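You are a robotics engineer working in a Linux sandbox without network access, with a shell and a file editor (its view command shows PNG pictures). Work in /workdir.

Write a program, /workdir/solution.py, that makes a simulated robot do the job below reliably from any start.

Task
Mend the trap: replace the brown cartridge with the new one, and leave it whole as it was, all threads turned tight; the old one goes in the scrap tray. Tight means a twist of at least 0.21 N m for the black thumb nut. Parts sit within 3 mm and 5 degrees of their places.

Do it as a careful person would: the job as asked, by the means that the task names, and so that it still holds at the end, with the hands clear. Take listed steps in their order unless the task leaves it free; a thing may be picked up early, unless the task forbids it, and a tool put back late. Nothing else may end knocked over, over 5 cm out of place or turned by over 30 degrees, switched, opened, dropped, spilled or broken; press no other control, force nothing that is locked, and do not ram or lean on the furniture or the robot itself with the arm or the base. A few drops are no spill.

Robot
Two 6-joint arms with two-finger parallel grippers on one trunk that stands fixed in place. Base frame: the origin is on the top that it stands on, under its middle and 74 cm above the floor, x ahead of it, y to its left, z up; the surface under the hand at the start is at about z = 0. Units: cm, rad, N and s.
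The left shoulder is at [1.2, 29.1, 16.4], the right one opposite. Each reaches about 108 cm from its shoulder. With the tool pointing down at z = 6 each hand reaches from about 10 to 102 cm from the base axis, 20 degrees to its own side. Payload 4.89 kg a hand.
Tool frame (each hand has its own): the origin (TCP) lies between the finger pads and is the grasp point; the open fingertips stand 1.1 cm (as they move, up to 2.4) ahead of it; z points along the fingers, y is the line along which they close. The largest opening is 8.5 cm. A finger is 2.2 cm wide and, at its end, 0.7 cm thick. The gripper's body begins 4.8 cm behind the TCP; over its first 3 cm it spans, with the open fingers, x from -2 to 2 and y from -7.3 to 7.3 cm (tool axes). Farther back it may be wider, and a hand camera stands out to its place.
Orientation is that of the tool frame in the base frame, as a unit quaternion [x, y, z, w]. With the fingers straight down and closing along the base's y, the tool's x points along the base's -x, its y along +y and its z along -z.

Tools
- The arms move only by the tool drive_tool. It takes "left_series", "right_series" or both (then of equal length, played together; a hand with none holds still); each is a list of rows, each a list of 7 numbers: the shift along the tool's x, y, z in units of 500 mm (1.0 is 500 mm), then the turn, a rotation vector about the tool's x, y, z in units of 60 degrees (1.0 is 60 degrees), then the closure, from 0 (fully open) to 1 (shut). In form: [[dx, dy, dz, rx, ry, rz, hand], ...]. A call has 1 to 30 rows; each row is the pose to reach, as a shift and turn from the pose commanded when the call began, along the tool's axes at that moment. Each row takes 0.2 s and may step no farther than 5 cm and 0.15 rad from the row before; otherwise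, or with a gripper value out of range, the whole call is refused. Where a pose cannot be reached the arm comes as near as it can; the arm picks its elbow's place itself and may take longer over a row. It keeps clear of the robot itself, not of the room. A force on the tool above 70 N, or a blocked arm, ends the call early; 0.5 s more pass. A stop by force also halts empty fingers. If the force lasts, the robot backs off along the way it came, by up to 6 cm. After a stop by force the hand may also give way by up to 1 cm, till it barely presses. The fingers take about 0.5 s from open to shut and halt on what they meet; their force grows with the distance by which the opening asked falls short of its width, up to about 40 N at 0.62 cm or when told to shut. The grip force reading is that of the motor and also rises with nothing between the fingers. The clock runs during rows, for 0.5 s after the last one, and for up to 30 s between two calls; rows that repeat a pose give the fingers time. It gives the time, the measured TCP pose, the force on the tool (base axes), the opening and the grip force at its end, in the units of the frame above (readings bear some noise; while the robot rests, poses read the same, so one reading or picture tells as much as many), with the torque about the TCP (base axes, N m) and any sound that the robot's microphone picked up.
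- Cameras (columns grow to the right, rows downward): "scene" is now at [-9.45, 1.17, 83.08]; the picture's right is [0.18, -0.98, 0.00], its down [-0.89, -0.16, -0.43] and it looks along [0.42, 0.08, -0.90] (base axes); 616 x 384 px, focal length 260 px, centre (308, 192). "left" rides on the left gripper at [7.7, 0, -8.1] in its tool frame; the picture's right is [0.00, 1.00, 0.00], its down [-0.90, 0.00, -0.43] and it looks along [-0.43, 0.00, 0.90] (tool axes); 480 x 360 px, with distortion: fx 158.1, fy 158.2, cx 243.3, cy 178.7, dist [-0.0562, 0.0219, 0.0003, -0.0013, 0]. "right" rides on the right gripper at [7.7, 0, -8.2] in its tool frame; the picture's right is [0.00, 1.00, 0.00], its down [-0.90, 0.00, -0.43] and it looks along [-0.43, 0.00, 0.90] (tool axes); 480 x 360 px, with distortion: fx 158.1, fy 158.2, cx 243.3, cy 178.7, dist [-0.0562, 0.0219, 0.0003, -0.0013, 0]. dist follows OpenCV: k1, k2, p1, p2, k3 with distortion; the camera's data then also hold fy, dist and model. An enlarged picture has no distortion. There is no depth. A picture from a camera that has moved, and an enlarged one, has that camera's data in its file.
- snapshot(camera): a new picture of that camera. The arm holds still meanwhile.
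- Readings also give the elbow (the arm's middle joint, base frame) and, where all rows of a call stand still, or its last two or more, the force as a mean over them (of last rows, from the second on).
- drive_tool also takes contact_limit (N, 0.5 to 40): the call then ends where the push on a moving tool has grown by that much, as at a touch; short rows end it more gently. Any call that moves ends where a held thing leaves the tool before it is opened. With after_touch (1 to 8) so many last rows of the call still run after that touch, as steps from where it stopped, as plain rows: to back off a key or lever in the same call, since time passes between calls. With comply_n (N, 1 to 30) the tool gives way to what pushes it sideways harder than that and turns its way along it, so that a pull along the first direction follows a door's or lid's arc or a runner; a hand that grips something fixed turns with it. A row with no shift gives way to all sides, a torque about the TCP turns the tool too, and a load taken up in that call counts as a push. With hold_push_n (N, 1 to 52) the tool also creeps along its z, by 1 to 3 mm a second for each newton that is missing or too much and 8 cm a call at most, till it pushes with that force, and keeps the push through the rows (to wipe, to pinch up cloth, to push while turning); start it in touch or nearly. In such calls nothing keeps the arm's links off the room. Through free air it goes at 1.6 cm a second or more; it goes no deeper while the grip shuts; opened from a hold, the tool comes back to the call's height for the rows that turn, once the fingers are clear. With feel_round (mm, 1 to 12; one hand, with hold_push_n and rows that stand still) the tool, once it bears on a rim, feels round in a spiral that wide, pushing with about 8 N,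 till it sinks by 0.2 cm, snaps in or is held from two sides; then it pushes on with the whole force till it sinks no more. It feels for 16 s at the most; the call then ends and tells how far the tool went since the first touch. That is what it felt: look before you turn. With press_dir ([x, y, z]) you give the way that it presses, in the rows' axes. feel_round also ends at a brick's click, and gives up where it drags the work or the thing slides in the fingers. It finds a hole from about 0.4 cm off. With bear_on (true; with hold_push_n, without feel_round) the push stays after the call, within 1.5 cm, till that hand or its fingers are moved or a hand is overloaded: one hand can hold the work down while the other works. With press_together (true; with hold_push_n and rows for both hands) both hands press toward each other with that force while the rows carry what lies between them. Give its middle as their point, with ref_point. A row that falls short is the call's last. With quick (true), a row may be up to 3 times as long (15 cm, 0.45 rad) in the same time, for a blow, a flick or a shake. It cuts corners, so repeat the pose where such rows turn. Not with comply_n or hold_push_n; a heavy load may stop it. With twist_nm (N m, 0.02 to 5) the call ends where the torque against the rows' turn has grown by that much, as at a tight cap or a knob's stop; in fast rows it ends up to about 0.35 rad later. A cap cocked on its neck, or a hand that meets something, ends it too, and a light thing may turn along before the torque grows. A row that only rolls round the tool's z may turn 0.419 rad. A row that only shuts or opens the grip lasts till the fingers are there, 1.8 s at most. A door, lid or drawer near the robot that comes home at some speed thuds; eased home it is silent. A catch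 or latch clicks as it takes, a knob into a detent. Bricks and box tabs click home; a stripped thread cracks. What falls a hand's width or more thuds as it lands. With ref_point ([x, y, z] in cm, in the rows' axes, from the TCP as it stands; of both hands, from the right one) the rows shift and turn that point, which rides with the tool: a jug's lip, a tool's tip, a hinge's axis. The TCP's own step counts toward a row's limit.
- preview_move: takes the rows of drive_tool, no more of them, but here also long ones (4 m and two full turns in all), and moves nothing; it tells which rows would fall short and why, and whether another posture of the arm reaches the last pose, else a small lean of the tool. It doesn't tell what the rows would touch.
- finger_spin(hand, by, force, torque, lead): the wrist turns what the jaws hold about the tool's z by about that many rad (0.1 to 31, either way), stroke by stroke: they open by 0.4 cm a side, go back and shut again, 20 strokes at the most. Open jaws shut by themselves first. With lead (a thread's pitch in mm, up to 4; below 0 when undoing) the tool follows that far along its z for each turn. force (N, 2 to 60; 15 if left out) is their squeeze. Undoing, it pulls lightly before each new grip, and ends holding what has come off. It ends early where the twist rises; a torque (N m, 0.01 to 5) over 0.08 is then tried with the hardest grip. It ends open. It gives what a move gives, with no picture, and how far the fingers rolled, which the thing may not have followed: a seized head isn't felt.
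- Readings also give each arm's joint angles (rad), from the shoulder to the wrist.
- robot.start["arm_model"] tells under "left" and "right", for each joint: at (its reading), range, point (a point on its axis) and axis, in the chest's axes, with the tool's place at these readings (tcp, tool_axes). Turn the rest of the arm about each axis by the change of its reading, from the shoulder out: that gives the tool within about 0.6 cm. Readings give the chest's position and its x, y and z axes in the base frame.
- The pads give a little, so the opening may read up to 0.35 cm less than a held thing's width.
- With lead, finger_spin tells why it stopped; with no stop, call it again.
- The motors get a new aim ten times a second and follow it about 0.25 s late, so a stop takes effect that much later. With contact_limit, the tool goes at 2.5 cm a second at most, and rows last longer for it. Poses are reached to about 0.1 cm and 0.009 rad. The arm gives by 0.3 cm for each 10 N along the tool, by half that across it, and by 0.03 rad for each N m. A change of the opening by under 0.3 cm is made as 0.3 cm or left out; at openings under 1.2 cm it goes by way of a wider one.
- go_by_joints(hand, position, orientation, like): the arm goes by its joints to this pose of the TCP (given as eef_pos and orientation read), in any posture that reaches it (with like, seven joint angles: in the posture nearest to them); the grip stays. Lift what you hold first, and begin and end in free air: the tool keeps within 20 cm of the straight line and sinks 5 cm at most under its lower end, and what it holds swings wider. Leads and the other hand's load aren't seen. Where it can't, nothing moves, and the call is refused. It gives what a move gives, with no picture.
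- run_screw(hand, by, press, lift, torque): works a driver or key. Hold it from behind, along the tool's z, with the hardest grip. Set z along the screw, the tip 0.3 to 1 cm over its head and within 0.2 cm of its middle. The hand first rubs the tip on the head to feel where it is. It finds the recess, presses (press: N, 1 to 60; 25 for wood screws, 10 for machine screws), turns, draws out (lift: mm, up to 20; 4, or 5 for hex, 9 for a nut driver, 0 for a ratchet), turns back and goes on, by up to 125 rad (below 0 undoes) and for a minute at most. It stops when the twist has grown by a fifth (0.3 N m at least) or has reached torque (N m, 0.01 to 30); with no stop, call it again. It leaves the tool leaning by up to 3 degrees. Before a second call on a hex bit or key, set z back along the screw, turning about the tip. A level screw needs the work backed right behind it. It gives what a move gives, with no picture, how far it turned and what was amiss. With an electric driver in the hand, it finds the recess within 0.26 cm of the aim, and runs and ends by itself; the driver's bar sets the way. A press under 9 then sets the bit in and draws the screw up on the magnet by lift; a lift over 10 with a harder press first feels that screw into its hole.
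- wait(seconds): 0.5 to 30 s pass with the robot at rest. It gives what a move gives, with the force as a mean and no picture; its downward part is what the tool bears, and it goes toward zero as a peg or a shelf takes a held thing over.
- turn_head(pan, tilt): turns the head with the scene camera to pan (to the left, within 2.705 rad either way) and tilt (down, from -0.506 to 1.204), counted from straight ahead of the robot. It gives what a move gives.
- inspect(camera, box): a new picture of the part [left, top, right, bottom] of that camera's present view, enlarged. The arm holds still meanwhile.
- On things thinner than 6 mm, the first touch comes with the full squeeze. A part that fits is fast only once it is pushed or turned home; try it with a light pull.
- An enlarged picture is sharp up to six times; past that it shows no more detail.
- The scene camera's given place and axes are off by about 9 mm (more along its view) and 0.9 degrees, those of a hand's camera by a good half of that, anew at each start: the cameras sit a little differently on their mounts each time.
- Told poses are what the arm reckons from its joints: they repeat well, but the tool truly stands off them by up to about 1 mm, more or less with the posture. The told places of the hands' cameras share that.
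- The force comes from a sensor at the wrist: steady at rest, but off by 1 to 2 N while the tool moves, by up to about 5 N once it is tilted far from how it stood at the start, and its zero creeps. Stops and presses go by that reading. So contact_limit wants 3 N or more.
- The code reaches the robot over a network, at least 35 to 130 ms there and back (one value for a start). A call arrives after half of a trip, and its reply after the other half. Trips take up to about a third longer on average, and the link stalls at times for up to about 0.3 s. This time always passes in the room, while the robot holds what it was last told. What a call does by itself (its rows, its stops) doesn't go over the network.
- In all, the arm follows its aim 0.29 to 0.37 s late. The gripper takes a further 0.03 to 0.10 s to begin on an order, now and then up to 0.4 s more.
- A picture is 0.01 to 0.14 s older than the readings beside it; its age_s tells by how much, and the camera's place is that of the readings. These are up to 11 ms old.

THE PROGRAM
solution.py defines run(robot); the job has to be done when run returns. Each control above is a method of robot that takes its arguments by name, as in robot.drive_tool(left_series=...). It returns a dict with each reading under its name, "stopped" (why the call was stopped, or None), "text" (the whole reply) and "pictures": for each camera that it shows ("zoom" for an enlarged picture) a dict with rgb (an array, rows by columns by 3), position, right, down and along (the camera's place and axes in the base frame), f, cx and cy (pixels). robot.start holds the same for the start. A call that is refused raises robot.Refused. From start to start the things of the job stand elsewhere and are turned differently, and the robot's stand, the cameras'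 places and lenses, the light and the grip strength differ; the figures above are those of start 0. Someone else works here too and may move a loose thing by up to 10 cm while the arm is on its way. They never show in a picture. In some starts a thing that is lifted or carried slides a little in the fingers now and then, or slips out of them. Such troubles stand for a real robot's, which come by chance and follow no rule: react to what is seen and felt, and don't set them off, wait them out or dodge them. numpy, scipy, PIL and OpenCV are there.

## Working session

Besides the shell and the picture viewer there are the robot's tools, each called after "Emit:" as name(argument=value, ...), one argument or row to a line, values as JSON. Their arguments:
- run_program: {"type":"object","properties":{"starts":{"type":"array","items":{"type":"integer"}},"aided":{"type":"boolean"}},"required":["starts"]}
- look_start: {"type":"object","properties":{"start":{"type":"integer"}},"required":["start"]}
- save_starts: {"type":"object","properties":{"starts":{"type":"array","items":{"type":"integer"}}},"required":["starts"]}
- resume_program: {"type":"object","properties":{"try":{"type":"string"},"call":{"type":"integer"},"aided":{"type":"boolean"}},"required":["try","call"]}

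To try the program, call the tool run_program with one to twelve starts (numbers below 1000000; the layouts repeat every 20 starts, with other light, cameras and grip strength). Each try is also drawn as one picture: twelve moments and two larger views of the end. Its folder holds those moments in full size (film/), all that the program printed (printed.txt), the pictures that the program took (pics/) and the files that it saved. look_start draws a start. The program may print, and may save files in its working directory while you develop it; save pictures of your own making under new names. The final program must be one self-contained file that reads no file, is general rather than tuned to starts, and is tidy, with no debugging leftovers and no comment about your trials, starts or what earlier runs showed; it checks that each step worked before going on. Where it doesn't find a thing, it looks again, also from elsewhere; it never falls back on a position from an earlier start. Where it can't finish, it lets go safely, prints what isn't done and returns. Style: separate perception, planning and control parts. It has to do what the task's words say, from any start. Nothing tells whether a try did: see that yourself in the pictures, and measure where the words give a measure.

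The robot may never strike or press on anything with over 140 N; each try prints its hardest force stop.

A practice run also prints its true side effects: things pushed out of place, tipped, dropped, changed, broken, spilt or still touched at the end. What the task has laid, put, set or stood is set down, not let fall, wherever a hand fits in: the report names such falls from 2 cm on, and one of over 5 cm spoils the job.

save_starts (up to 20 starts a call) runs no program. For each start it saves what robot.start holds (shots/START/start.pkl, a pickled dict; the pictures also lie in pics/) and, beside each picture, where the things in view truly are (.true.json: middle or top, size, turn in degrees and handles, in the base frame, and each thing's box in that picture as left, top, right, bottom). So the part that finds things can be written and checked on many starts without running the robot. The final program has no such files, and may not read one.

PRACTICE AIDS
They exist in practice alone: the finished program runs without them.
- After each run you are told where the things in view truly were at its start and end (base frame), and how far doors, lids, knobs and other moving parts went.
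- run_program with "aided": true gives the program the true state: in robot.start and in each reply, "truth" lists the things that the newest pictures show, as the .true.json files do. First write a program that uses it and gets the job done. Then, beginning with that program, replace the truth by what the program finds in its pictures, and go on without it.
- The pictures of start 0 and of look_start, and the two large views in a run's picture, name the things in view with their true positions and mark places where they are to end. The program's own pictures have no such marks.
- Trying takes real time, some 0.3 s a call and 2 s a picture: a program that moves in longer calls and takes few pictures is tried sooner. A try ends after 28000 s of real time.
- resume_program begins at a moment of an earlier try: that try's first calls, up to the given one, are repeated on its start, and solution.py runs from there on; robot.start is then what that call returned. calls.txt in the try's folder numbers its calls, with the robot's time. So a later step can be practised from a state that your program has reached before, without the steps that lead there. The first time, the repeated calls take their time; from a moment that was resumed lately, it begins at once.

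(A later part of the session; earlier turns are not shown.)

```bash
cd /workdir; for f in e6 e7 e8 e9 e10 e11 e12; do echo "=== $f"; cat dev/$f.py | head -40 | cut -c1-220; done; for r in 006 007 008 009; do echo "=== $r"; head -c 2500 runs/${r}_start0/printed.txt; done
```

```text
=== e6
def run(robot):
    a=Arm(robot,'right')
    T=np.array([28.5,-5,0.]); Y=np.pi/2
    def Z(p,z): return np.array([p[0],p[1],z],float)
    a.move(Z(T,18),Y,turn=0.14); a.move(Z(T,14)); a.move(Z(T,12.85),contact_limit=4); a.show('at bar')
    a.jaws(0); a.show('grip'); a.zoom(Z(T,11.5),6)
    a.move(Z(T,15.5),contact_limit=6); a.show('lift'); a.move(Z(T,20)); a.zoom(a.pos-[0,0,1.4],6); tr(a,'bar')
    P=[16,-12]
    a.move(Z(P,20)); a.move(Z(P,4)); a.move(Z(P,2),contact_limit=4,step=0.25); a.show('down'); a.jaws(4.4); a.move(Z(P,10)); a.zoom(Z(P,1.2),6); tr(a,'bar')
    a.move(Z(P,18)); a.jaws(7.6); a.move(Z(T,18)); a.zoom(Z(T,8),6)
    a.move(Z(T,13)); a.move(Z(T,9.3),contact_limit=4); a.show('at hood')
    a.jaws(0); a.show('grip'); a.zoom(Z(T,7),5)
    a.move(Z(T,11),contact_limit=15); a.show('lift'); a.move(Z(T,22)); a.zoom(a.pos-[0,0,2.4],5); tr(a,'hood')
    P=[40,-8]
    a.move(Z(P,22)); a.move(Z(P,7)); a.move(Z(P,5.5),contact_limit=4,step=0.25); a.show('down'); a.jaws(7.6); a.zoom(Z(P,3.5),5); a.move(Z(P,13)); a.zoom(Z(P,3.5),6); tr(a,'hood')
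    a.move(Z(P,20)); a.jaws(6); a.move(Z(T,20)); a.zoom(Z(T,7),6)
    a.move(Z(T,12)); a.move(Z(T,8.3),contact_limit=4); a.show('at cart')
    a.jaws(0); a.show('grip'); a.zoom(Z(T,7),4)
    a.move(Z(T,10.5),contact_limit=20); a.show('lift'); a.move(Z(T,20)); a.zoom(a.pos-[0,0,2.2],4); tr(a,'brown')
    P=[30.5,18]
    a.move(Z(P,20),0.8); a.move(Z(P,6.5)); a.move(Z(P,4.8),contact_limit=4,step=0.25); a.show('down'); a.jaws(6); a.move(Z(P,13)); a.zoom(Z(P,3.5),8); tr(a,'brown')
    a.move(Z(P,20)); a.move(Z(T,18),0); a.zoom(Z(T,5),6); a.zoom(Z(T,4),3)
    a.move(Z(T+[7,0,0],18),0); a.zoom(Z(T,4),3);  a.zoom(Z(T,5),6)
    a.move(Z(T+[-6,0,0],26),0); a.snap()
    r=robot.inspect(camera='scene',box=[230,130,430,255])
=== e7
def run(robot):
    a=Arm(robot,'right')
    T=np.array([28.5,-5,0.]); Y=np.pi/2
    def Z(p,z): return np.array([p[0],p[1],z],float)
    def tries(zs,ze,offs,tag):
        for o in offs:
            p=T+[o[0],o[1],0]
            a.move(Z(p,zs)); a.move(Z(p,ze),contact_limit=6,step=0.4); a.show(f'{tag}{o}')
            if o!=(0,0): a.move(Z(a.cp,zs))
    P=[28.0,-20.1]
    a.move(Z(P,22),Y); a.move(Z(P,11)); a.zoom(Z(P,3),5); a.move(Z(P,5.0),contact_limit=5); a.jaws(0); a.show('grip'); a.move(Z(P,20)); a.zoom(a.pos-[0,0,2.2],4); a.move(Z(T,20))
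    tries(10.5,8.0,[(0,0.15),(0,0.3),(0.45,0),(0,0)],'cart'); tr(a,'new'); a.zoom(Z(T,7),4); tr(a,'new')
    a.jaws(6); a.move(Z(T,20)); a.zoom(Z(T,7),5); tr(a,'new'); a.jaws(7.6)
    P=[40.0,-8.0]
    a.move(Z(P,20)); a.move(Z(P,10)); a.move(Z(P,6.0),contact_limit=5); a.jaws(0); a.show('grip'); a.move(Z(P,22)); a.move(Z(T,22))
    tries(11,9.0,[(0,0.15),(0,0.3),(0.4,0),(0,0)],'hood'); a.jaws(7.6); a.move(Z(T,18)); a.zoom(Z(T,7),5); tr(a,'hood'); a.jaws(4.4)
    P=[15.9,-11.9]
    a.move(Z(P,18)); a.move(Z(P,4)); a.move(Z(P,2.6),contact_limit=5); a.jaws(0); a.show('grip'); a.move(Z(P,18)); a.move(Z(T,18))
    tries(16,12.6,[(0,0.15),(0,0.3),(0.25,0),(0,0)],'bar'); a.jaws(4.4); a.move(Z(T,18)); a.zoom(Z(T,11),6); tr(a,'bar')
    P=[14.0,6.0]
    a.move(Z(P,18),3.5-np.pi); a.move(Z(P,4)); a.move(Z(P,2.6),contact_limit=5); a.jaws(0); a.show('grip'); a.move(Z(P,18))
    T=T+[0,4.4,0]; a.move(Z(T,18)); a.move(None,3.5,turn=0.41)
    tries(16,14.5,[(0,0.15),(0,0.3),(0.25,0),(0,0)],'nut'); a.zoom(Z(T,13),3); tr(a,'thumb')
    z=a.pos[2]
    for i in range(9):
        r=a.move(Z(T,z-0.1-0.125*5.6/6.283),-2.1,turn=0.3,hold=2,twist_nm=0.15); a.show(f'stroke{i}')
        if r['stopped']: break
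        z=a.pos[2]
        if i<2:
            a.move(Z(T,z+0.2),hold=3); a.show('pull'); a.move(Z(T,z))
        a.jaws(4.4); a.move(Z(T,z),3.5,turn=0.41); a.jaws(0); z+=0.1
    for i in range(8):
        a.move(None,a.yaw-0.05,turn=0.02,hold=4); a.show('tight')
        if abs(a.torque[2])>0.3: break
    a.jaws(4.4); a.show('open'); a.zoom(Z(T,13),3); tr(a,'thumb')
=== e8
def run(robot):
    def Z(p,z): return np.array([p[0],p[1],z],float)
    T=np.array(things(robot.start['truth'],'red clamp bar')[0]['centre']); T[2]=0
    l = Arm(robot,'left')
    l.move([50,36,44],0)
    r=robot.turn_head(pan=0.0,tilt=1.15)
    p=robot.snapshot(camera='scene')['pictures']['scene']
    pts=np.array([[x,y,0] for x in (2,56) for y in (-42,42)])-p['position']
    u=p['cx']+p['f']*(pts@p['right'])/(pts@p['along']); v=p['cy']+p['f']*(pts@p['down'])/(pts@p['along'])
    r=robot.inspect(camera='scene',box=[int(u.min()),int(v.min()),int(u.max()),int(v.max())])
    log={'T':T.tolist(),'t0':r['truth']}
    a=Arm(robot,'right')
    a.move([a.pos[0],a.pos[1],max(34,a.pos[2])],0); a.move(Z(T,34))
    a.move(Z(T,19),-np.pi/2)
    for y in (-np.pi/2,0,np.pi/2,np.pi):
        a.move(None,y,turn=0.41); a.zoom(Z(T,9),8)
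    tr(a,'new')
    P=np.array(things(a.truth,'new cartridge')[0]['centre']) if things(a.truth,'new cartridge') else np.array(things(log['t0'],'new cartridge')[0]['centre'])
    for it in range(3):
        d=P-T; yaw=np.arctan2(d[1],d[0])+np.pi
        if yaw>3.4: yaw-=2*np.pi
        if yaw<-2.0: yaw=-2.0
        if P[0]<18: yaw=np.pi/2 if P[1]<T[1]-3 else -np.pi/2
        a.move(None,yaw,turn=0.41); a.move(Z(P,19)); a.zoom(Z(P,3),9); tr(a,'new')
        Q=np.array(things(a.truth,'new cartridge')[0]['centre'])
        if np.linalg.norm(Q-P)>0.3: P=Q; print('MOVED'); continue
        a.jaws(6.0); a.move(Z(P,9.5)); a.zoom(Z(P,3),5); tr(a,'new')
        Q=np.array(things(a.truth,'new cartridge')[0]['centre']) if things(a.truth,'new cartridge') else P+5
        if np.linalg.norm(Q-P)>0.3: P=Q; print('MOVED late'); a.move(Z(a.cp,19)); continue
        break
    a.move(Z(P,5),contact_limit=6); a.jaws(0); a.show('grip')
    for q in (Z(P,8),Z(P,20),Z(T+[-6,8,0],20),Z(P,20),Z(P,7)):
        a.move(q); a.show('carry')
        if q[2]>7 and q[0]==P[0] or a.last['stopped'] or a.width<3: a.zoom(a.pos-[0,0,2.2],4.5); tr(a,'new')
        if a.width<3: a.snap(); tr(a,'new'); break
    json.dump(log,open('log.json','w'))
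=== e9
def run(robot):
    def Z(p,z): return np.array([p[0],p[1],z],float)
    log=open('log.txt','w')
    def L(tag):
        print(tag,a.last['time'],'yaw %.2f'%a.yaw,'rvz %.3f'%((a.rot*upright(a.yaw).inv()).as_rotvec()[2]),np.round(a.pos-a.cp,2),a.width,a.grip,a.force,a.torque,a.last['stopped'],[l for l in a.last['text'].split('\n') i
    def TR():
        a.zoom(a.pos-[0,0,2],9); print('TRUTH',[(x['name'][:9],x['centre'],x['yaw'],x['tilt']) for x in a.truth if ('nut' in x['name'] or 'bar' in x['name']) and 'centre' in x],file=log,flush=True)
    T=np.array(things(robot.start['truth'],'red clamp bar')[0]['centre']); T[2]=0
    l = Arm(robot,'left'); l.move([50,36,44],0)
    a=Arm(robot,'right')
    a.move([a.pos[0],a.pos[1],max(34,a.pos[2])],0); a.move(Z(T,34)); a.jaws(4.4)
    A=T+[0,-4.4,0]; B=T+[0,4.4,0]
    a.move(Z(A,18),0); a.move(Z(A,14.1),contact_limit=6); L('open'); TR()
    a.jaws(0); L('grip')
    for k in range(1,13):
        a.move(None,0.05*k,hold=3); L('loosen')
    for y in (0.8,1.0,1.4):
        a.move(None,y,hold=3); L('loosen')
    TR()
    for y in np.arange(1.2,-2.0,-0.1):
        a.move(None,y,hold=3); L('tighten')
        if abs(a.torque[2])>0.9: break
    TR()
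    a.jaws(4.4); L('open'); TR()
    a.move(Z(A,18)); a.move(Z(B,18),1.5); a.move(Z(B,14.1),contact_limit=6); L('open'); a.jaws(0); L('grip')
    for y in np.arange(1.45,-2.0,-0.05):
        a.move(None,y,hold=3); L('tightenB')
        if abs(a.torque[2])>0.5: break
    TR()
    a.jaws(4.4); L('open'); a.move(Z(B,18)); TR()
=== e10
def run(robot):
    def Z(p,z): return np.array([p[0],p[1],z],float)
    log=open('log.txt','w')
    def L(tag,full=False):
        a.zoom(a.pos-[0,0,2],9)
        n={round(x['centre'][1]-T[1]):x['yaw'] for x in a.truth if x['name']=='black thumb nut'}
        print(tag,'yaw %.2f'%a.yaw,'ez %.2f'%(a.pos-a.cp)[2],'z %.2f'%a.pos[2],a.width,a.grip,'Fz',a.force[2],'A',n.get(-4),'B',n.get(4),file=log,flush=True)
    def turn(by,tw,rate=0.05):
        y0=a.yaw; r=a.move(None,a.yaw+by,turn=rate,hold=0,**({'twist_nm':tw} if tw else {})); t=[a.torque[2]]
        st=r['stopped']
        for k in range(2): a.note(robot.wait(seconds=0.5)); t.append(a.torque[2])
        L('turn %+.2f tw %s went %+.2f stop %s T %s'%(by,tw,a.yaw-y0,(st or '')[:60],[float(v) for v in t]))
    T=np.array(things(robot.start['truth'],'red clamp bar')[0]['centre']); T[2]=0
    l = Arm(robot,'left'); l.move([50,36,44],0)
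    a=Arm(robot,'right')
    a.move([a.pos[0],a.pos[1],max(34,a.pos[2])],0); a.move(Z(T,34)); a.jaws(4.4)
    A=T+[0,-4.4,0]; B=T+[0,4.4,0]
    def at(P,yaw):
        a.jaws(4.4); a.move(Z(a.cp,17)); a.move(Z(P,17),yaw,turn=0.4) if np.linalg.norm((P-a.cp)[:2])<0.5 else (a.move(Z(P,17)),a.move(None,yaw,turn=0.4)); a.move(Z(P,14.0),contact_limit=6); a.jaws(0); L('grip')
    a.move(Z(A,18),0)
    at(A,2.0)
    for tw in (0.2,0.25,0.3): turn(-1.2,tw)
    at(B,2.0)
    for tw in (0.2,0.25,0.3): turn(-1.2,tw)
    at(A,2.0)
    for tw in (0.2,0.3,0.4): turn(-1.2,tw)
    at(B,2.0)
    for tw in (0.2,0.3,0.4): turn(-1.2,tw)
    at(A,2.0)
    turn(-2.0,None,0.15)
    at(B,2.0)
    r=a.note(robot.finger_spin(hand='right',by=2.0,force=60,torque=0.35,lead=1.25)); a.sync(); L('spin')
    print([l for l in r['text'].split('\n') if not l.startswith(('left','right','chest','head'))],file=log)
    at(A,0.0)
    for tw in (0.1,0.15,0.2,0.25,0.3): turn(0.3,tw,0.02)
    a.jaws(4.4); a.move(Z(a.cp,18))
=== e11
def run(robot):
    import re
    left=Hand(robot,'left'); left.move(LEFT_REST,0.0)
    h=Hand(robot,'right'); h.move(at(h.aim,34),0.0); h.jaws(6); h.move(np.array([28,0,34.])); h.move(np.array([28,0,24.]))
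    out=open('log.txt','w'); why={}
    for yaw in (-1.57,0,0.79,1.57,3.0):
        h.move(None,yaw); print('yaw',yaw,file=out)
        for x in (24,20,16,13,10,7,4):
            line=''
            for y in range(30,-31,-4):
                rows=[h._row(np.array([x,y,z]),tool_axes(yaw)) for z in (24,21,18,15,12,9,6,3)]
                t=robot.preview_move(right_series=[[*map(float,np.r_[s/50,w/np.radians(60)]),h.closure] for s,w in rows])['text']
                if 'every row' in t: line+=' ........'
                else:
                    m=re.search(r'short: row ([\d, ]+)\(row \d+: ([^;]*)',t); bad=[int(k) for k in m.group(1).replace(',',' ').split()] if m else []
                    c=why.setdefault(m.group(2) if m else t[:90],chr(97+len(why))); line+=' '+''.join(c if k in bad or not m else '.' for k in range(1,9))
            print('%2d'%x,line,file=out,flush=True)
    print(why,file=out)
=== e12
def run(robot):
    def Z(p,z): return np.array([p[0],p[1],z],float)
    log=open('log.txt','w')
    def L(tag):
        a.zoom(a.pos-[0,0,2],9)
        n={round(x['centre'][1]-T[1]):x['yaw'] for x in a.truth if x['name']=='black thumb nut'}
        print(tag,'w',a.width,'g',a.grip,'A',n.get(-4),'B',n.get(4),file=log,flush=True)
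    def extra(r): return [l for l in r['text'].split('\n') if not l.startswith(('left','right','chest','head','time'))] or ''
    def turn(by,rate=0.05,n=6):
        r=a.move(None,a.yaw+by,turn=rate,hold=0); t=[a.torque[2]]; e=extra(r)
        for k in range(n): a.note(robot.wait(seconds=0.5)); t.append(a.torque[2])
        L('turn %+.2f %s T %s'%(by,e,[round(float(v)*100) for v in t]))
    T=np.array(things(robot.start['truth'],'red clamp bar')[0]['centre']); T[2]=0
    l = Arm(robot,'left'); l.move([50,36,44],0)
    a=Arm(robot,'right')
    a.move([a.pos[0],a.pos[1],max(34,a.pos[2])],0); a.move(Z(T,34)); a.jaws(4.4)
    A=T+[0,-4.4,0]; B=T+[0,4.4,0]
    def at(P,yaw):
        a.jaws(4.4); a.move(Z(a.cp,17)); a.move(Z(P,17)); a.move(None,yaw,turn=0.4); a.move(Z(P,14.05),contact_limit=6); a.jaws(0)
    a.move(Z(A,18),0)
    for k in range(4):
        for P in (A,B):
            at(P,2.0); L('grip')
            for j in range(3): turn(-0.08)
    for P in (A,B):
        at(P,2.0); turn(-2.0,0.15,2)
    for P in (A,B):
        at(P,2.0); turn(-2.0,0.15,2)
    for P in (A,B):
        at(P,0.0)
        for j in range(10): turn(0.12,0.05,3)
    a.jaws(4.4); a.move(Z(a.cp,18))
=== 006
left           t=2.1 pos=[50.   36.   44.03] rv=[-0.002  0.     0.002] w=8.52 g=0.1 F=[ 0.2 -0.6  0.1] T=[0.08 0.01 0.  ] stop=None
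       ["left joints allow a turn about the tool's z of: [2.793, -3.142]"]
[0.61, 40.39, 58.49]
r              t=5.9 pos=[28.49 -4.98 24.  ] rv=[0. 0. 0.] w=8.52 g=0.1 F=[0.  0.1 0.6] T=[-0.03 -0.02  0.01] stop=None
       ["right joints allow a turn about the tool's z of: [2.269, -3.665]"]
R [25.5, 29, 6] 0:row 2:  the other arm;  4.6 | 0.8:ok | 1.57:ok | 2.3:ok | -0.8:ok | -1.57:ok | -2.3:row 1: joint 6 at its end (1 is at the shoulder);  4.7 | -3.1:row 1: joint 6 at its end (1 is at the shoulder);  11.6
R [25.5, 36, 6] 0:ok | 0.8:ok | 1.57:ok | 2.3:ok | -0.8:ok | -1.57:ok | -2.3:row 1: joint 6 at its end (1 is at the shoulder);  6.1 | -3.1:row 1: joint 6 at its end (1 is at the shoulder);  14.4
R [16, 29, 6] 0:row 1:  the other arm;  6.9 | 0.8:row 1:  the other arm;  8.8 | 1.57:row 1:  the other arm;  9.5 | 2.3:row 1:  the other arm;  7.1 | -0.8:row 1:  the other arm;  8.5 | -1.57:row 1:  the other arm;  7.0 | -2.3:row 1:  the other arm;  9.1 | -3.1:row 1: joint 6 at its end (1 is at the shoulder);  13.3
R [36, 34, 6] 0:ok | 0.8:ok | 1.57:ok | 2.3:ok | -0.8:ok | -1.57:ok | -2.3:row 1: joint 6 at its end (1 is at the shoulder);  4.2 | -3.1:row 1: joint 6 at its end (1 is at the shoulder);  12.7
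R [23.5, 9.4, 14] 0:ok | 0.8:ok | 1.57:ok | 2.3:ok | -0.8:ok | -1.57:ok | -2.3:row 1: joint 6 at its end (1 is at the shoulder);  1.5 | -3.1:row 1: joint 6 at its end (1 is at the shoulder);  4.8
R [23.5, 12.3, 5] 0:ok | 0.8:ok | 1.57:ok | 2.3:ok | -0.8:ok | -1.57:ok | -2.3:row 1: joint 6 at its end (1 is at the shoulder);  1.9 | -3.1:row 1: joint 6 at its end (1 is at the shoulder);  5.7
R [15.5, 0.2, 5] 0:ok | 0.8:ok | 1.57:ok | 2.3:ok | -0.8:ok | -1.57:ok | -2.3:row 1: joint 6 at its end (1 is at the shoulder);  1.5 | -3.1:row 1: joint 6 at its end (1 is at the shoulder);  4.5
R [11.5, -5.7, 5] 0:ok | 0.8:ok | 1.57:ok | 2.3:ok | -0.8:ok | -1.57:ok | -2.3:row 1: joint 6 at its end (1 is at the shoulder);  1.8 | -3.1:row 1: joint 6 at its end (1 is at the shoulder);  5.4
R [6.6, -11.2, 5] 0:ok | 0.8:ok | 1.57:ok | 2.3:ok | -0.8:ok | -1.57:ok | -2.3:row 1: joint 6 at its end (1 is at the shoulder);  2.7 | -3.1:row 1: joint 6 at its end (1 is at the shoulder);  7.2
R [14.3, -19.8, 5] 0:ok | 0.8:ok | 1.57:ok | 2.3:ok | -0.8:ok | -1.57:ok | -2.3:ok | -3.1:row 1: joint 6 at its end (1 is at the shoulder);  4.5
R [16.7, -17.6, 5] 0:ok | 0.=== 007
above        t=11.1 pos=[28.52 -0.57 17.96] e=[ 0.02  0.03 -0.04] yaw=-2.10 rv=[-0.     0.004 -0.002] w=4.44 g=0.1 F=[0.1 0.  0.1] T=[-0.02  0.    0.01]
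at           t=13.6 pos=[28.46 -0.59 14.1 ] e=[-0.04  0.01  0.  ] yaw=-2.10 rv=[-0.     0.004 -0.002] w=4.44 g=0.2 F=[0.1 0.  1.3] T=[0.   0.01 0.02]
grip         t=15.1 pos=[28.48 -0.6  14.13] e=[-0.02 -0.    0.03] yaw=-2.10 rv=[-0.001  0.002 -0.002] w=3.0 g=39.6 F=[0.29 0.24 1.25] T=[-0.07  0.07 -0.02]
break        t=18.4 pos=[28.49 -0.61 14.13] e=[-0.01 -0.01  0.03] yaw=-1.90 rv=[-0.001  0.004 -0.002] w=3.0 g=40.4 F=[ 0.32 -0.17  0.2 ] T=[0.06 0.04 0.  ]
stroke0      t=22.3 pos=[28.49 -0.61 14.23] e=[-0.01 -0.01  0.02] yaw=3.50 rv=[ 0.004  0.003 -0.   ] w=3.0 g=39.6 F=[-0.09 -0.43  0.52] T=[-0.01  0.03  0.01]
pull         t=23.8 pos=[28.49 -0.61 14.23] e=[-0.01 -0.01 -0.18] yaw=3.50 rv=[ 0.004  0.003 -0.002] w=3.0 g=39.8 F=[ 0.78  0.59 -5.29] T=[-0.07 -0.02  0.03]
grip         t=31.6 pos=[28.5  -0.6  14.23] e=[ 0.   -0.    0.02] yaw=-2.10 rv=[-0.001 -0.003  0.001] w=2.96 g=39.7 F=[ 0.21 -0.25  0.27] T=[-0.02 -0.02  0.  ]
stroke1      t=35.5 pos=[28.5  -0.6  14.34] e=[ 0.   -0.    0.02] yaw=3.50 rv=[-0.004  0.001 -0.   ] w=2.96 g=39.9 F=[0.67 0.52 0.78] T=[-0.1   0.14  0.03]
pull         t=37.0 pos=[28.5  -0.6  14.34] e=[ 0.   -0.   -0.18] yaw=3.50 rv=[-0.004  0.001 -0.   ] w=2.96 g=39.5 F=[ 1.31  1.14 -5.24] T=[-0.1   0.08  0.04]
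grip         t=44.8 pos=[28.5  -0.58 14.33] e=[0.   0.02 0.01] yaw=-2.10 rv=[-0.002 -0.001 -0.002] w=2.92 g=38.9 F=[-0.16  0.51  0.45] T=[-0.04 -0.07  0.02]
stroke2      t=48.7 pos=[28.53 -0.59 14.46] e=[0.03 0.01 0.03] yaw=3.50 rv=[-0.002 -0.    -0.   ] w=2.92 g=39.3 F=[0.63 0.62 0.36] T=[-0.02  0.11  0.  ]
pull         t=50.1 pos=[28.53 -0.59 14.46] e=[ 0.03  0.01 -0.17] yaw=3.50 rv=[-0.002 -0.    -0.002] w=2.92 g=39.4 F=[ 1.38  0.96 -5.47] T=[-0.03  0.12 -0.01]
grip         t=58.0 pos=[28.52 -0.58 14.44] e=[0.02 0.02 0.01] yaw=-2.10 rv=[ 0.003  0.002 -0.002] w=3.0 g=39.8 F=[-0.93  0.38  0.48] T=[-0.01  0.01  0.01]
stroke3      t=61.9 pos=[28.53 -0.59 14.57] e=[0.03 0.01 0.02] yaw=3.50 rv=[ 0.004  0.001 -0.004] w=3.0 g=39.7 F=[0.88 0.9  0.52] T=[0.   0.09 0.01]
pull         t=63.4 pos=[28.52 -0.58 14.57] e=[ 0.02  0.02 -0.18] yaw=3.50 rv=[ 0.004  0.001 -0.004] w=3.0 g=39.6 F=[ 1.44  0.84 -5.3 ] T=[-0.01  0.11  0.  ]
grip         t=71.2 pos=[28.51 -0.58 14.54] e=[ 0.01  0.02 -0.01] yaw=-2.10 rv=[-0.002  0.003 -0.002] w=2.96 g=39.9 F=[-0.12  0.75  0.68] T=[-0.02  0.08  0.03]
st=== 008
at bar       t=238.6 pos=[28.47 -5.01 12.86] e=[-0.03 -0.01  0.01] yaw=1.57 rv=[ 0.004 -0.001 -0.006] w=4.4 g=0.1 F=[ 0.1 -0.2  0.1] T=[0.04 0.01 0.  ]
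grip         t=240.1 pos=[28.47 -5.02 12.88] e=[-0.03 -0.02  0.03] yaw=1.57 rv=[ 0.001 -0.001 -0.006] w=2.4 g=39.5 F=[ 0.2  -0.48  0.7 ] T=[0.02 0.06 0.01]
lift         t=242.1 pos=[28.45 -5.02 15.48] e=[-0.05 -0.02 -0.02] yaw=1.57 rv=[ 0.004 -0.001 -0.006] w=2.4 g=39.1 F=[ 0.5  0.4 -1.2] T=[-0.05  0.07  0.  ]
   TRUTH [('red clamp', [28.5, -5.0, 18.0], -90.0, 0)]
down         t=249.0 pos=[ 15.9  -11.94   2.6 ] e=[0. 0. 0.] yaw=1.57 rv=[ 0.004 -0.001 -0.   ] w=2.4 g=40.3 F=[ 0.7 -0.1  0.6] T=[0.13 0.06 0.  ]
       ["stopped in row 8 (right hand): the force on the tool changed by as much as was asked; the commanded pose now lies on the row's line, as far along as the tool got"]
   TRUTH [('red clamp', [15.9, -11.9, 0.6], -90.0, 0)]
at hood      t=260.2 pos=[28.49 -4.92  9.27] e=[-0.01  0.08 -0.03] yaw=1.57 rv=[ 0.     0.003 -0.   ] w=7.6 g=0.1 F=[0.  0.4 1.2] T=[-0.07 -0.02  0.  ]
grip         t=261.7 pos=[28.48 -4.93  9.3 ] e=[-0.02  0.07  0.  ] yaw=1.57 rv=[ 0.     0.003 -0.   ] w=5.8 g=39.9 F=[ 0.35 -0.6   1.25] T=[ 0.08  0.04 -0.01]
lift         t=263.4 pos=[28.47 -4.93 10.93] e=[-0.03  0.07 -0.07] yaw=1.57 rv=[ 0.     0.003 -0.   ] w=5.8 g=39.4 F=[ 0.5 -1.3 -0.6] T=[0.17 0.07 0.  ]
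   TRUTH [('clear tra', [28.5, -5.0, 19.5], -90.0, 0)]
down         t=270.0 pos=[40.02 -7.91  5.99] e=[0. 0. 0.] yaw=1.57 rv=[ 0.     0.003 -0.   ] w=5.8 g=39.3 F=[ 0.1 -0.6  1. ] T=[ 0.09 -0.01  0.01]
       ["stopped in row 6 (right hand): the force on the tool changed by as much as was asked; the commanded pose now lies on the row's line, as far along as the tool got"]
   TRUTH [('clear tra', [40.0, -8.0, 3.5], -90.0, 0)]
at cart      t=281.4 pos=[28.47 -5.    8.32] e=[-0.03  0.    0.02] yaw=1.57 rv=[-0.001 -0.004 -0.   ] w=6.0 g=0.1 F=[ 0.4 -0.4  0.1] T=[0.05 0.04 0.02]
grip         t=282.9 pos=[28.47 -5.    8.34] e=[-0.03  0.    0.04] yaw=1.57 rv=[-0.001 -0.004 -0.   ] w=4.0 g=39.6 F=[ 0.36 -0.49  0.68] T=[0.02 0.06 0.02]
lift         t=284.8 pos=[28.49 -5.03 10.49] e=[-0.01 -0.03 -0.01] yaw=1.57 rv=[-0.001 -0.004 -0.   ] w=4.0 g=39.1 F=[ 0.2 -0.6 -0.7] T=[0.09 0.04 0.  ]
   TRUTH [('brown car', [28.5, -5.0, 17.7], -90.0, 0)]
down         t=292.0 pos=[30.5  17.91  5.45] e=[0. 0. 0.] yaw=0.80 rv=[-0.004 -0.006 -0.   ] w=4.0 g=39.5 F=[ 0.6 -0.6  0.8] T=[0.06 0.06 0.01]
       ["stopped in row 6 (right hand): the force on === 009
grip         t=311.4 pos=[ 28.   -20.07   5.03] e=[0.   0.03 0.03] yaw=1.57 rv=[-0.    -0.003 -0.006] w=3.92 g=39.5 F=[ 0.42 -0.49  0.91] T=[0.04 0.06 0.02]
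cart(0, 0.15) t=318.0 pos=[28.57 -4.85  9.49] e=[0. 0. 0.] yaw=1.57 rv=[-0.    -0.003 -0.   ] w=3.92 g=39.3 F=[ 0.1 -2.4  1.7] T=[ 0.02  0.   -0.01]
       ["stopped in row 5 (right hand): the force on the tool changed by as much as was asked; the commanded pose now lies on the row's line, as far along as the tool got"]
cart(0, 0.3) t=321.8 pos=[28.46 -4.71  9.59] e=[0. 0. 0.] yaw=1.57 rv=[-0.006 -0.003  0.   ] w=3.92 g=39.4 F=[ 1.  -1.1  0.8] T=[0.04 0.1  0.01]
       ["stopped in row 5 (right hand): the force on the tool changed by as much as was asked; the commanded pose now lies on the row's line, as far along as the tool got"]
cart(0.45, 0) t=325.5 pos=[28.94 -4.98  9.73] e=[0. 0. 0.] yaw=1.57 rv=[0.003 0.006 0.   ] w=3.92 g=39.5 F=[ 0.5 -0.3  1.1] T=[0.06 0.01 0.02]
       ["stopped in row 5 (right hand): the force on the tool changed by as much as was asked; the commanded pose now lies on the row's line, as far along as the tool got"]
cart(0, 0)   t=329.9 pos=[28.52 -4.93  8.32] e=[0. 0. 0.] yaw=1.57 rv=[ 0.006 -0.003 -0.   ] w=3.92 g=40.0 F=[ 0.2 -0.1  1.2] T=[ 0.04  0.   -0.01]
       ["stopped in row 8 (right hand): the force on the tool changed by as much as was asked; the commanded pose now lies on the row's line, as far along as the tool got"]
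   TRUTH [('new cartr', [28.5, -5.0, 6.1], 32.0, 0)]
   TRUTH [('new cartr', [28.5, -5.0, 6.1], 32.0, 0)]
   TRUTH [('new cartr', [28.5, -5.0, 6.1], 32.0, 0)]
grip         t=341.6 pos=[39.98 -8.01  6.06] e=[-0.02 -0.01  0.06] yaw=1.57 rv=[-0.003  0.    -0.   ] w=5.8 g=40.0 F=[ 0.05 -0.74  0.51] T=[0.12 0.   0.  ]
hood(0, 0.15) t=347.8 pos=[28.51 -4.93  9.84] e=[0. 0. 0.] yaw=1.57 rv=[-0.003  0.     0.   ] w=5.8 g=39.1 F=[-0.8 -1.6 -0.7] T=[ 0.06 -0.13  0.01]
       ["stopped in row 5 (right hand): the force on the tool changed by as much as was asked; the commanded pose now lies on the row's line, as far along as the tool got"]
hood(0, 0.3) t=351.7 pos=[28.51 -4.58 10.02] e=[0. 0. 0.] yaw=1.57 rv=[ 0.003 -0.     0.   ] w=5.8 g=39.1 F=[ 0.5 -0.4  1.7] T=[ 0.1  -0.01  0.  ]
       ["stopped in row 5 (right hand): the force on the tool changed by as much as was asked; the commanded pose now lies on the row's line, as far along as the tool got"]
hood(0.4, 0) t=355.4 pos=[28.9  -5.   10.03] e=[0. 0. 0.] yaw=1.57 rv=[ 0.003 -0.     0.   ] w=5.8 g=39.6 F=[0
```

```bash
cd /workdir; for d in 012_start0 013_start2 016_start5; do echo "=== $d"; grep -c . runs/$d/log.txt; cut -c1-200 runs/$d/log.txt | sed -e 's/stopped in row/ROW/' -e 's/(right hand): the torque grew by the amount//' | head -70; done
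```

```text
=== 012_start0
27
grip yaw 2.00 ez 0.07 z 14.07 2.96 39.9 Fz 0.11 A -90.0 B -90.0
turn -1.20 tw 0.2 went -0.33 stop ROW 8  T [-0.18, -0.03, -0.08] yaw 1.67 ez 0.00 z 14.06 2.96 39.4 Fz 1.26 A -108.0 B -90.0
turn -1.20 tw 0.25 went -0.05 stop ROW 3  T [-0.2, -0.09, -0.02] yaw 1.62 ez 0.00 z 14.05 2.96 39.5 Fz 0.79 A -111.0 B -90.0
turn -1.20 tw 0.3 went -0.19 stop ROW 5  T [-0.25, -0.11, -0.05] yaw 1.43 ez 0.00 z 14.01 2.92 39.8 Fz 1.35 A -115.0 B -90.0
grip yaw 2.00 ez 0.04 z 14.04 2.96 40.1 Fz 1.05 A -115.0 B -90.0
turn -1.20 tw 0.2 went -0.03 stop ROW 3  T [-0.17, -0.12, -0.02] yaw 1.97 ez 0.00 z 14.04 2.96 39.9 Fz 0.25 A -115.0 B -91.0
turn -1.20 tw 0.25 went -0.08 stop ROW 3  T [-0.18, -0.06, 0.03] yaw 1.89 ez 0.00 z 14.04 2.96 39.9 Fz 0.65 A -115.0 B -96.0
turn -1.20 tw 0.3 went -0.24 stop ROW 6  T [-0.24, -0.05, -0.04] yaw 1.65 ez 0.00 z 13.98 2.92 40.0 Fz 1.01 A -115.0 B -102.0
grip yaw 2.00 ez 0.01 z 14.01 2.96 39.8 Fz 1.16 A -115.0 B -102.0
turn -1.20 tw 0.2 went -0.02 stop ROW 3  T [-0.29, -0.19, -0.13] yaw 1.98 ez -0.01 z 13.98 2.92 39.1 Fz 1.69 A -113.0 B -102.0
turn -1.20 tw 0.3 went -0.02 stop ROW 3  T [-0.32, -0.15, -0.01] yaw 1.96 ez -0.01 z 13.97 2.88 39.2 Fz 1.46 A -113.0 B -102.0
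turn -1.20 tw 0.4 went -0.09 stop ROW 3  T [-0.32, -0.2, -0.11] yaw 1.86 ez -0.01 z 13.96 2.88 38.2 Fz 1.46 A -118.0 B -102.0
grip yaw 2.00 ez 0.04 z 14.04 2.96 39.2 Fz 0.51 A -118.0 B -102.0
turn -1.20 tw 0.2 went +0.01 stop ROW 2  T [-0.18, -0.07, -0.02] yaw 2.01 ez -0.01 z 14.02 2.96 40.0 Fz 0.5 A -118.0 B -104.0
turn -1.20 tw 0.3 went -0.02 stop ROW 3  T [-0.27, -0.11, 0.01] yaw 1.99 ez 0.00 z 14.00 2.92 40.4 Fz 1.0 A -118.0 B -108.0
turn -1.20 tw 0.4 went -0.04 stop ROW 3  T [-0.31, -0.11, -0.05] yaw 1.95 ez 0.00 z 13.99 2.92 40.1 Fz 0.97 A -118.0 B -111.0
grip yaw 2.00 ez 0.02 z 14.02 2.96 39.4 Fz 0.8 A -118.0 B -111.0
turn -2.00 tw None went -2.00 stop  T [0.23, 0.05, -0.25] yaw 0.00 ez -0.04 z 13.96 2.92 40.3 Fz 0.65 A -136.0 B -111.0
grip yaw 2.00 ez 0.06 z 14.06 2.92 39.9 Fz 1.17 A -136.0 B -111.0
spin yaw 1.98 ez 0.00 z 14.00 4.36 0.1 Fz -0.16 A -136.0 B -112.0
['time: 125.7', 'fingers rolled: 0.0', 'strokes: 2', 'stopped: the twist at the wrist rose to the torque asked for']
grip yaw 0.00 ez 0.05 z 14.05 2.88 39.8 Fz 1.26 A -136.0 B -112.0
turn +0.30 tw 0.1 went +0.01 stop ROW 3  T [0.28, -0.02, 0.22] yaw 0.01 ez -0.01 z 14.04 2.88 40.0 Fz 0.95 A -136.0 B -112.0
turn +0.30 tw 0.15 went +0.00 stop ROW 3  T [0.17, -0.04, 0.21] yaw 0.01 ez -0.01 z 14.02 2.88 40.0 Fz 0.69 A -135.0 B -112.0
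turn +0.30 tw 0.2 went +0.01 stop ROW 3  T [0.26, 0.22, -0.19] yaw 0.02 ez -0.01 z 14.00 2.88 39.0 Fz 0.9 A -135.0 B -112.0
turn +0.30 tw 0.25 went +0.00 stop ROW 3  T [0.32, 0.23, -0.17] yaw 0.02 ez 0.00 z 13.99 2.88 39.9 Fz 0.66 A -135.0 B -112.0
turn +0.30 tw 0.3 went +0.00 stop ROW 3  T [0.18, -0.09, 0.01] yaw 0.02 ez -0.01 z 13.97 2.88 39.4 Fz 0.69 A -135.0 B -112.0
=== 013_start2
430
  1 t=1.1 drive   p=[61.33, -24.53, 32.1] j7=0.07 w=8.53 F=[0.2, -0.1, 0.0] Tz=0.0 
  2 t=3.2 drive   p=[61.34, -24.52, 32.1] j7=0.07 w=8.53 F=[0.1, 0.0, -0.1] Tz=0.0 
  3 t=4.2 drive 2  p=[61.33, -24.56, 33.96] j7=0.07 w=8.53 F=[0.3, 0.0, 0.0] Tz=0.0 
  4 t=6.2 drive 6  p=[45.97, -30.0, 37.96] j7=-0.03 w=8.53 F=[0.3, 0.3, -0.4] Tz=0.0 
  5 t=7.4 turn_  {'pan': 0.0, 'tilt': 1.15} p=[46.0, -29.98, 37.97] j7=-0.03 w=8.53 F=[0.4, 0.4, -0.4] Tz=-0.01 
  7 inspect scene [('new', [41.7, -5.6, 2.8], -87.0, 0), ('hood', [28.5, -5.0, 6.8], -90.0, 0), ('bar', [28.5, -5.0, 10.9], -90.0, 0), ('nut', [28.5, -0.6, 12.4], -90.0, 0), ('nut', [28.5, -9.4, 12.4]
# cal 1 [0.0, 0.0, 0.0, 0.0, -0.0, 0.0] [30.34, -5.15] 1.567 1.0
# cal 1 [-0.0, 0.0, 0.0, 0.0, 0.0, -0.0] [54.15, -20.93] 1.499 0.75
  8 t=9.1 drive 3  p=[46.0, -29.98, 37.97] j7=-0.03 w=8.53 F=[0.37, 0.32, -0.43] Tz=0.0 
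  9 t=10.2 drive 2  p=[46.0, -29.98, 37.97] j7=-0.03 w=8.53 F=[0.4, 0.31, -0.46] Tz=-0.01 
  10 t=12.7 drive 9  p=[30.28, -5.16, 33.98] j7=0.68 w=8.53 F=[0.4, -0.3, -0.3] Tz=0.01 
  11 t=14.0 drive 3  p=[30.35, -5.22, 25.99] j7=0.68 w=8.53 F=[0.3, 0.0, 0.2] Tz=-0.01 
  12 inspect right [('new', [41.7, -5.6, 2.8], -87.0, 0), ('hood', [28.5, -5.0, 6.8], -90.0, 0), ('bar', [28.5, -5.0, 10.9], -90.0, 0), ('nut', [28.5, -0.6, 12.4], -90.0, 0), ('nut', [28.5, -9.4, 12.4
# cal 1 [-0.0, -0.0, 0.0, 0.0, 0.0, 0.0] [27.78, -4.85] 1.577 0.94
  13 t=16.0 drive 5  p=[30.34, -5.18, 25.99] j7=2.24 w=8.53 F=[0.9, -0.4, 0.4] Tz=0.03 
  14 t=17.3 drive 3  p=[27.77, -4.91, 18.97] j7=2.29 w=8.53 F=[0.3, -0.4, 0.5] Tz=0.0 
  15 inspect right [('new', [41.7, -5.6, 2.8], -87.0, 0), ('hood', [28.5, -5.0, 6.8], -90.0, 0), ('bar', [28.5, -5.0, 10.9], -90.0, 0), ('nut', [28.5, -0.6, 12.4], -90.0, 0), ('nut', [28.5, -9.4, 12.4
  16 t=19.2 drive 5  p=[27.77, -4.92, 18.97] j7=0.72 w=8.53 F=[0.1, 0.2, 0.2] Tz=-0.01 
  17 t=20.5 drive 3  p=[30.73, -8.89, 18.96] j7=0.59 w=8.53 F=[0.4, 0.1, 0.0] Tz=-0.01 
  18 inspect right [('new', [41.7, -5.6, 2.8], -87.0, 0), ('hood', [28.5, -5.0, 6.8], -90.0, 0), ('bar', [28.5, -5.0, 10.9], -90.0, 0), ('nut', [28.5, -0.6, 12.4], -90.0, 0), ('nut', [28.5, -9.4, 12.4
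  19 t=21.7 drive 2  p=[30.72, -8.88, 18.96] j7=0.59 w=8.53 F=[0.21, 0.2, -0.08] Tz=-0.01 
  20 t=23.0 drive 3  p=[30.8, -0.85, 18.91] j7=0.74 w=8.53 F=[0.5, -0.1, -0.2] Tz=-0.02 
  21 inspect right [('new', [41.7, -5.6, 2.8], -87.0, 0), ('hood', [28.5, -5.0, 6.8], -90.0, 0), ('bar', [28.5, -5.0, 10.9], -90.0, 0), ('nut', [28.5, -0.6, 12.4], -90.0, 0), ('nut', [28.5, -9.4, 12.4
  22 t=24.8 drive 5  p=[30.77, -0.87, 18.99] j7=-0.83 w=8.53 F=[0.5, 0.0, -0.5] Tz=0.0 
  23 t=26.1 drive 3  p=[27.81, -4.92, 18.93] j7=-0.85 w=8.53 F=[0.8, 0.7, 0.0] Tz=0.01 
  24 inspect right [('new', [41.7, -5.6, 2.8], -87.0, 0), ('hood', [28.5, -5.0, 6.8], -90.0, 0), ('bar', [28.5, -5.0, 10.9], -90.0, 0), ('nut', [28.5, -0.6, 12.4], -90.0, 0), ('nut', [28.5, -9.4, 12.4
  25 t=27.9 drive 5  p=[27.82, -4.9, 18.96] j7=-2.42 w=8.53 F=[0.2, 0.0, 0.3] Tz=0.0 
  26 t=29.1 drive 2  p=[27.81, -4.9, 18.96] j7=-2.42 w=8.53 F=[0.12, -0.12, 0.3] Tz=0.01 
  27 inspect right [('new', [41.7, -5.6, 2.8], -87.0, 0), ('hood', [28.5, -5.0, 6.8], -90.0, 0), ('bar', [28.5, -5.0, 10.9], -90.0, 0), ('nut', [28.5, -0.6, 12.4], -90.0, 0), ('nut', [28.5, -9.4, 12.4
# cal 6 [-0.091, 0.484, 0.384, 0.003, -0.001, -0.006] [28.48, -4.9] 1.572 0.95
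= measure_trap Trap(place=array([30.33982203, -5.14890811,  0.        ]), yaw=np.float64(1.5669 -> True
# cal 1 [0.008, 0.104, -0.402, 0.019, 0.002, 0.005] [28.48, -4.9] 1.572 0.99
# find new cartridge [(0.77, [41.8, -5.47, 2.75]), (0.46, [26.44, -34.96, 2.75])]
> take_off thumb nut
> unscrew thumb nut
  28 t=31.4 drive 3  p=[27.81, -4.9, 18.95] j7=-2.42 w=4.4 F=[0.14, -0.13, 0.28] Tz=0.01 
  29 t=32.8 drive 3  p=[28.47, -9.32, 18.95] j7=-2.52 w=4.4 F=[0.6, 0.4, -0.3] Tz=-0.01 
  30 t=33.9 drive 2  p=[28.47, -9.34, 18.16] j7=-2.52 w=4.4 F=[0.4, 0.1, 0.3] Tz=-0.01 
  31 t=37.4 drive 14  p=[28.48, -9.36, 18.13] j7=2.80 w=4.4 F=[0.2, 0.5, 0.0] Tz=0.0 
  32 t=39.9 drive 9 {'contact_limit': 5} p=[28.51, -9.32, 14.03] j7=2.79 w=4.4 F=[0.5, -0.1, 0.0] Tz=0.01 
  33 t=41.0 drive 2 {'contact_limit': 5} p=[28.51, -9.32, 14.03] j7=2.79 w=4.4 F=[0.47, 0.13, -0.06] Tz=0.02 
  34 t=42.5 drive 3  p=[28.52, -9.32, 14.06] j7=2.79 w=2.96 F=[0.37, 0.19, 0.26] Tz=0.07 
  35 t=46.2 drive 15  p=[28.51, -9.36, 14.14] j7=-2.80 w=2.96 F=[0.1, 0.4, 0.1] Tz=0.03 
  36 t=47.8 drive 3  p=[28.51, -9.36, 14.14] j7=-2.80 w=4.44 F=[0.25, 0.05, 0.08] Tz=0.0 
  37 t=51.5 drive 15  p=[28.51, -9.32, 14.1] j7=2.80 w=4.44 F=[0.4, -0.3, 0.1] Tz=0.0 
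  38 t=53.0 drive 3  p=[28.51, -9.31, 14.12] j7=2.80 w=2.96 F=[0.16, 0.01, 0.47] Tz=-0.02 
  39 t=56.7 drive 15  p=[28.53, -9.35, 14.24] j7=-2.80 w=2.96 F=[2.9, -0.7, -0.4] Tz=-0.03 
  40 t=58.2 drive 3  p=[28.45, -9.37, 14.24] j7=-2.79 w=4.44 F=[0.82, -0.04, -0.1] Tz=0.0 
  41 t=61.9 drive 15  p=[28.49, -9.39, 14.19] j7=2.79 w=4.44 F=[0.3, 0.2, -0.2] Tz=0.0 
  42 t=63.0 drive 2  p=[28.49, -9.39, 14.19] j7=2.79 w=4.44 F=[0.25, 0.08, -0.19] Tz=0.0 
  43 t=64.1 drive 2  p=[28.52, -9.27, 14.18] j7=2.79 w=4.44 F=[0.4, -0.2, -0.2] Tz=0.01 
  44 t=65.7 drive 3  p=[28.53, -9.3, 14.25] j7=2.79 w=2.88 F=[1.53, -1.39, 0.83] Tz=0.03 
  45 t=69.3 drive 15  p=[28.54, -9.35, 14.36] j7=-2.81 w=2.88 F=[4.6, -4.3, 0.2] Tz=-0.01 
  46 t=71.3 drive 3  p=[28.54, -9.36, 14.35] j7=-2.81 w=4.36 F=[0.64, -0.85, -0.19] Tz=0.02 
  47 t=75.0 drive 15  p=[28.46, -9.27, 14.31] j7=2.81 w=4.36 F=[0.1, -0.3, -0.4] Tz=-0.02 
  48 t=76.1 drive 2  p=[28.46, -9.26, 14.31] j7=2.81 w=4.36 F=[0.31, -0.43, -0.5] Tz=-0.02 
  49 t=77.6 drive 3  p=[28.53, -9.31, 14.35] j7=2.81 w=2.96 F=[2.1, -1.58, 0.14] Tz=-0.03 
  50 t=81.3 drive 15  p=[28.52, -9.35, 14.46] j7=-2.80 w=2.96 F=[4.2, -4.9, 0.1] Tz=-0.02 
  51 t=83.2 drive 3  p=[28.52, -9.36, 14.45] j7=-2.80 w=4.4 F=[0.29, -0.39, -0.03] Tz=-0.01 
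  52 t=86.9 drive 15  p=[28.51, -9.25, 14.44] j7=2.81 w=4.4 F=[0.2, -0.3, -0.3] Tz=0.01 
  53 t=88.4 drive 3  p=[28.54, -9.27, 14.46] j7=2.81 w=3.0 F=[0.38, -0.47, -0.01] Tz=0.01 
  54 t=92.1 drive 15  p=[28.58, -9.33, 14.58] j7=-2.80 w=3.0 F=[2.7, -4.1, 0.8] Tz=-0.03 
  55 t=93.4 drive 3  p=[28.58, -9.33, 14.58] j7=-2.80 w=3.0 F=[2.89, -3.83, -0.02] Tz=-0.02 
  56 t=95.1 drive 5  p=[28.58, -9.33, 14.58] j7=-2.80 w=3.0 F=[4.8, -2.23, -8.2] Tz=0.03 
  57 t=96.3 drive 2  p=[28.58, -9.33, 14.58] j7=-2.80 w=3.0 F=[3.1, -2.6, -1.0] Tz=0.03 
= pull [0.0, 0.0, 0.3] -> 9.09
  58 t=98.2 drive 3  p=[28.58, -9.34, 14.57] j7=-2.81 w=4.44 F=[0.08, -0.27, -0.09] Tz=0.0 
  59 t=101.9 drive 15  p=[28.46, -9.24, 14.53] j7=2.81 w=4.44 F=[-0.3, 0.2, -0.1] Tz=0.01 
  60 t=103.1 drive 2  p=[28.46, -9.24, 14.53] j7=2.81 w=4.44 F=[-0.22, 0.11, 0.07] Tz=0.01 
  61 t=104.2 drive 2  p=[28.46, -9.24, 14.53] j7=2.81 w=4.44 F=[-0.1, 0.1, 0.3] Tz=0.0 
=== 016_start5grep: runs/016_start5/log.txt: No such file or directory
cut: runs/016_start5/log.txt: No such file or directory
```

```bash
cd /workdir; python3 - <<'EOF'
import re
for l in open('runs/011_start0/log.txt'):
    if l.startswith('TRUTH'): print(l.strip()[:200]); continue
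    m=re.match(r'(\w+) \S+ yaw (\S+) rvz \S+ \[.*?\] (\S+) \S+ \[.*?\] \[(.*?)\]',l)
    if m: print(f'{m[1][:3]}{m[2]}:{float(m[4].split()[-1]):.2f}/w{m[3]}',end=' ')
EOF
```

```text
ope0.00:0.02/w4.44 TRUTH [('red clamp', [28.5, -5.0, 10.9], -90.0, 0), ('black thu', [28.5, -0.6, 12.4], -90.0, 0), ('black thu', [28.5, -9.4, 12.4], -90.0, 0), ('knurled u', [23.5, -29.7, 1.9], -90.0, 0)]
gri0.00:-0.01/w3.0 loo0.05:-0.08/w3.0 loo0.10:-0.03/w3.0 loo0.15:-0.03/w3.0 loo0.20:-0.03/w3.0 loo0.25:-0.02/w3.0 loo0.30:-0.02/w3.0 loo0.35:0.01/w3.0 loo0.40:-0.01/w3.0 loo0.45:0.01/w3.0 loo0.50:-0.01/w3.0 loo0.55:0.00/w3.0 loo0.60:-0.02/w3.0 loo0.80:-0.01/w3.0 loo1.00:0.00/w3.0 loo1.40:-0.03/w3.0 TRUTH [('red clamp', [28.5, -5.0, 10.9], -90.0, 0), ('black thu', [28.5, -0.6, 12.4], -90.0, 0), ('black thu', [28.5, -9.4, 12.4], -10.0, 0), ('knurled u', [23.5, -29.7, 1.9], -90.0, 0), ('knurled u',
tig1.20:0.04/w3.0 tig1.10:0.04/w3.0 tig1.00:0.05/w3.0 tig0.90:0.04/w3.0 tig0.80:0.05/w3.0 tig0.70:0.04/w3.0 tig0.60:0.04/w3.0 tig0.50:0.03/w3.0 tig0.40:0.01/w3.0 tig0.30:0.04/w3.0 tig0.20:0.05/w3.0 tig0.10:0.07/w3.0 tig-0.00:0.07/w3.0 tig-0.10:0.09/w3.0 tig-0.20:0.10/w3.0 tig-0.30:0.06/w3.0 tig-0.40:0.10/w3.0 tig-0.50:0.21/w3.0 tig-0.60:0.26/w3.0 tig-0.70:0.12/w2.96 tig-0.80:0.19/w2.92 tig-0.90:0.30/w2.88 tig-1.00:0.18/w2.92 tig-1.10:0.32/w2.92 tig-1.20:0.36/w2.92 tig-1.30:0.31/w2.96 tig-1.40:0.37/w2.96 tig-1.50:0.04/w3.0 tig-1.60:-0.04/w2.96 tig-1.70:0.01/w2.92 tig-1.80:0.34/w2.92 tig-1.90:0.24/w2.96 TRUTH [('red clamp', [28.5, -5.0, 10.9], -90.0, 0), ('black thu', [28.5, -0.6, 12.4], -83.0, 0), ('black thu', [28.5, -9.4, 12.4], -147.0, 0), ('knurled u', [23.5, -29.7, 1.9], -90.0, 0)]
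ope-1.90:0.00/w4.4 TRUTH [('red clamp', [28.5, -5.0, 10.9], -90.0, 0), ('black thu', [28.5, -0.6, 12.4], -82.0, 0), ('black thu', [28.5, -9.4, 12.4], -147.0, 0), ('knurled u', [23.5, -29.7, 1.9], -90.0, 0)]
ope1.50:0.00/w4.4 gri1.50:0.00/w2.88 tig1.45:0.02/w2.88 tig1.40:0.15/w2.88 tig1.35:0.09/w2.88 tig1.30:0.11/w2.88 tig1.25:0.16/w2.88 tig1.20:0.19/w2.92 tig1.15:0.22/w2.92 tig1.10:0.24/w2.92 tig1.05:0.18/w2.92 tig1.00:0.28/w2.92 tig0.95:0.21/w2.92 tig0.90:0.56/w2.92 TRUTH [('red clamp', [28.5, -5.0, 10.9], -90.0, 0), ('black thu', [28.5, -0.6, 12.4], -109.0, 0), ('black thu', [28.5, -9.4, 12.4], -146.0, 0), ('knurled u', [23.5, -29.7, 1.9], -90.0, 0)]
ope0.90:0.01/w4.4 TRUTH [('red clamp', [28.5, -5.0, 10.9], -90.0, 0), ('black thu', [28.5, -0.6, 12.4], -109.0, 0), ('black thu', [28.5, -9.4, 12.4], -146.0, 0), ('knurled u', [23.5, -29.7, 1.9], -90.0, 0)]
```

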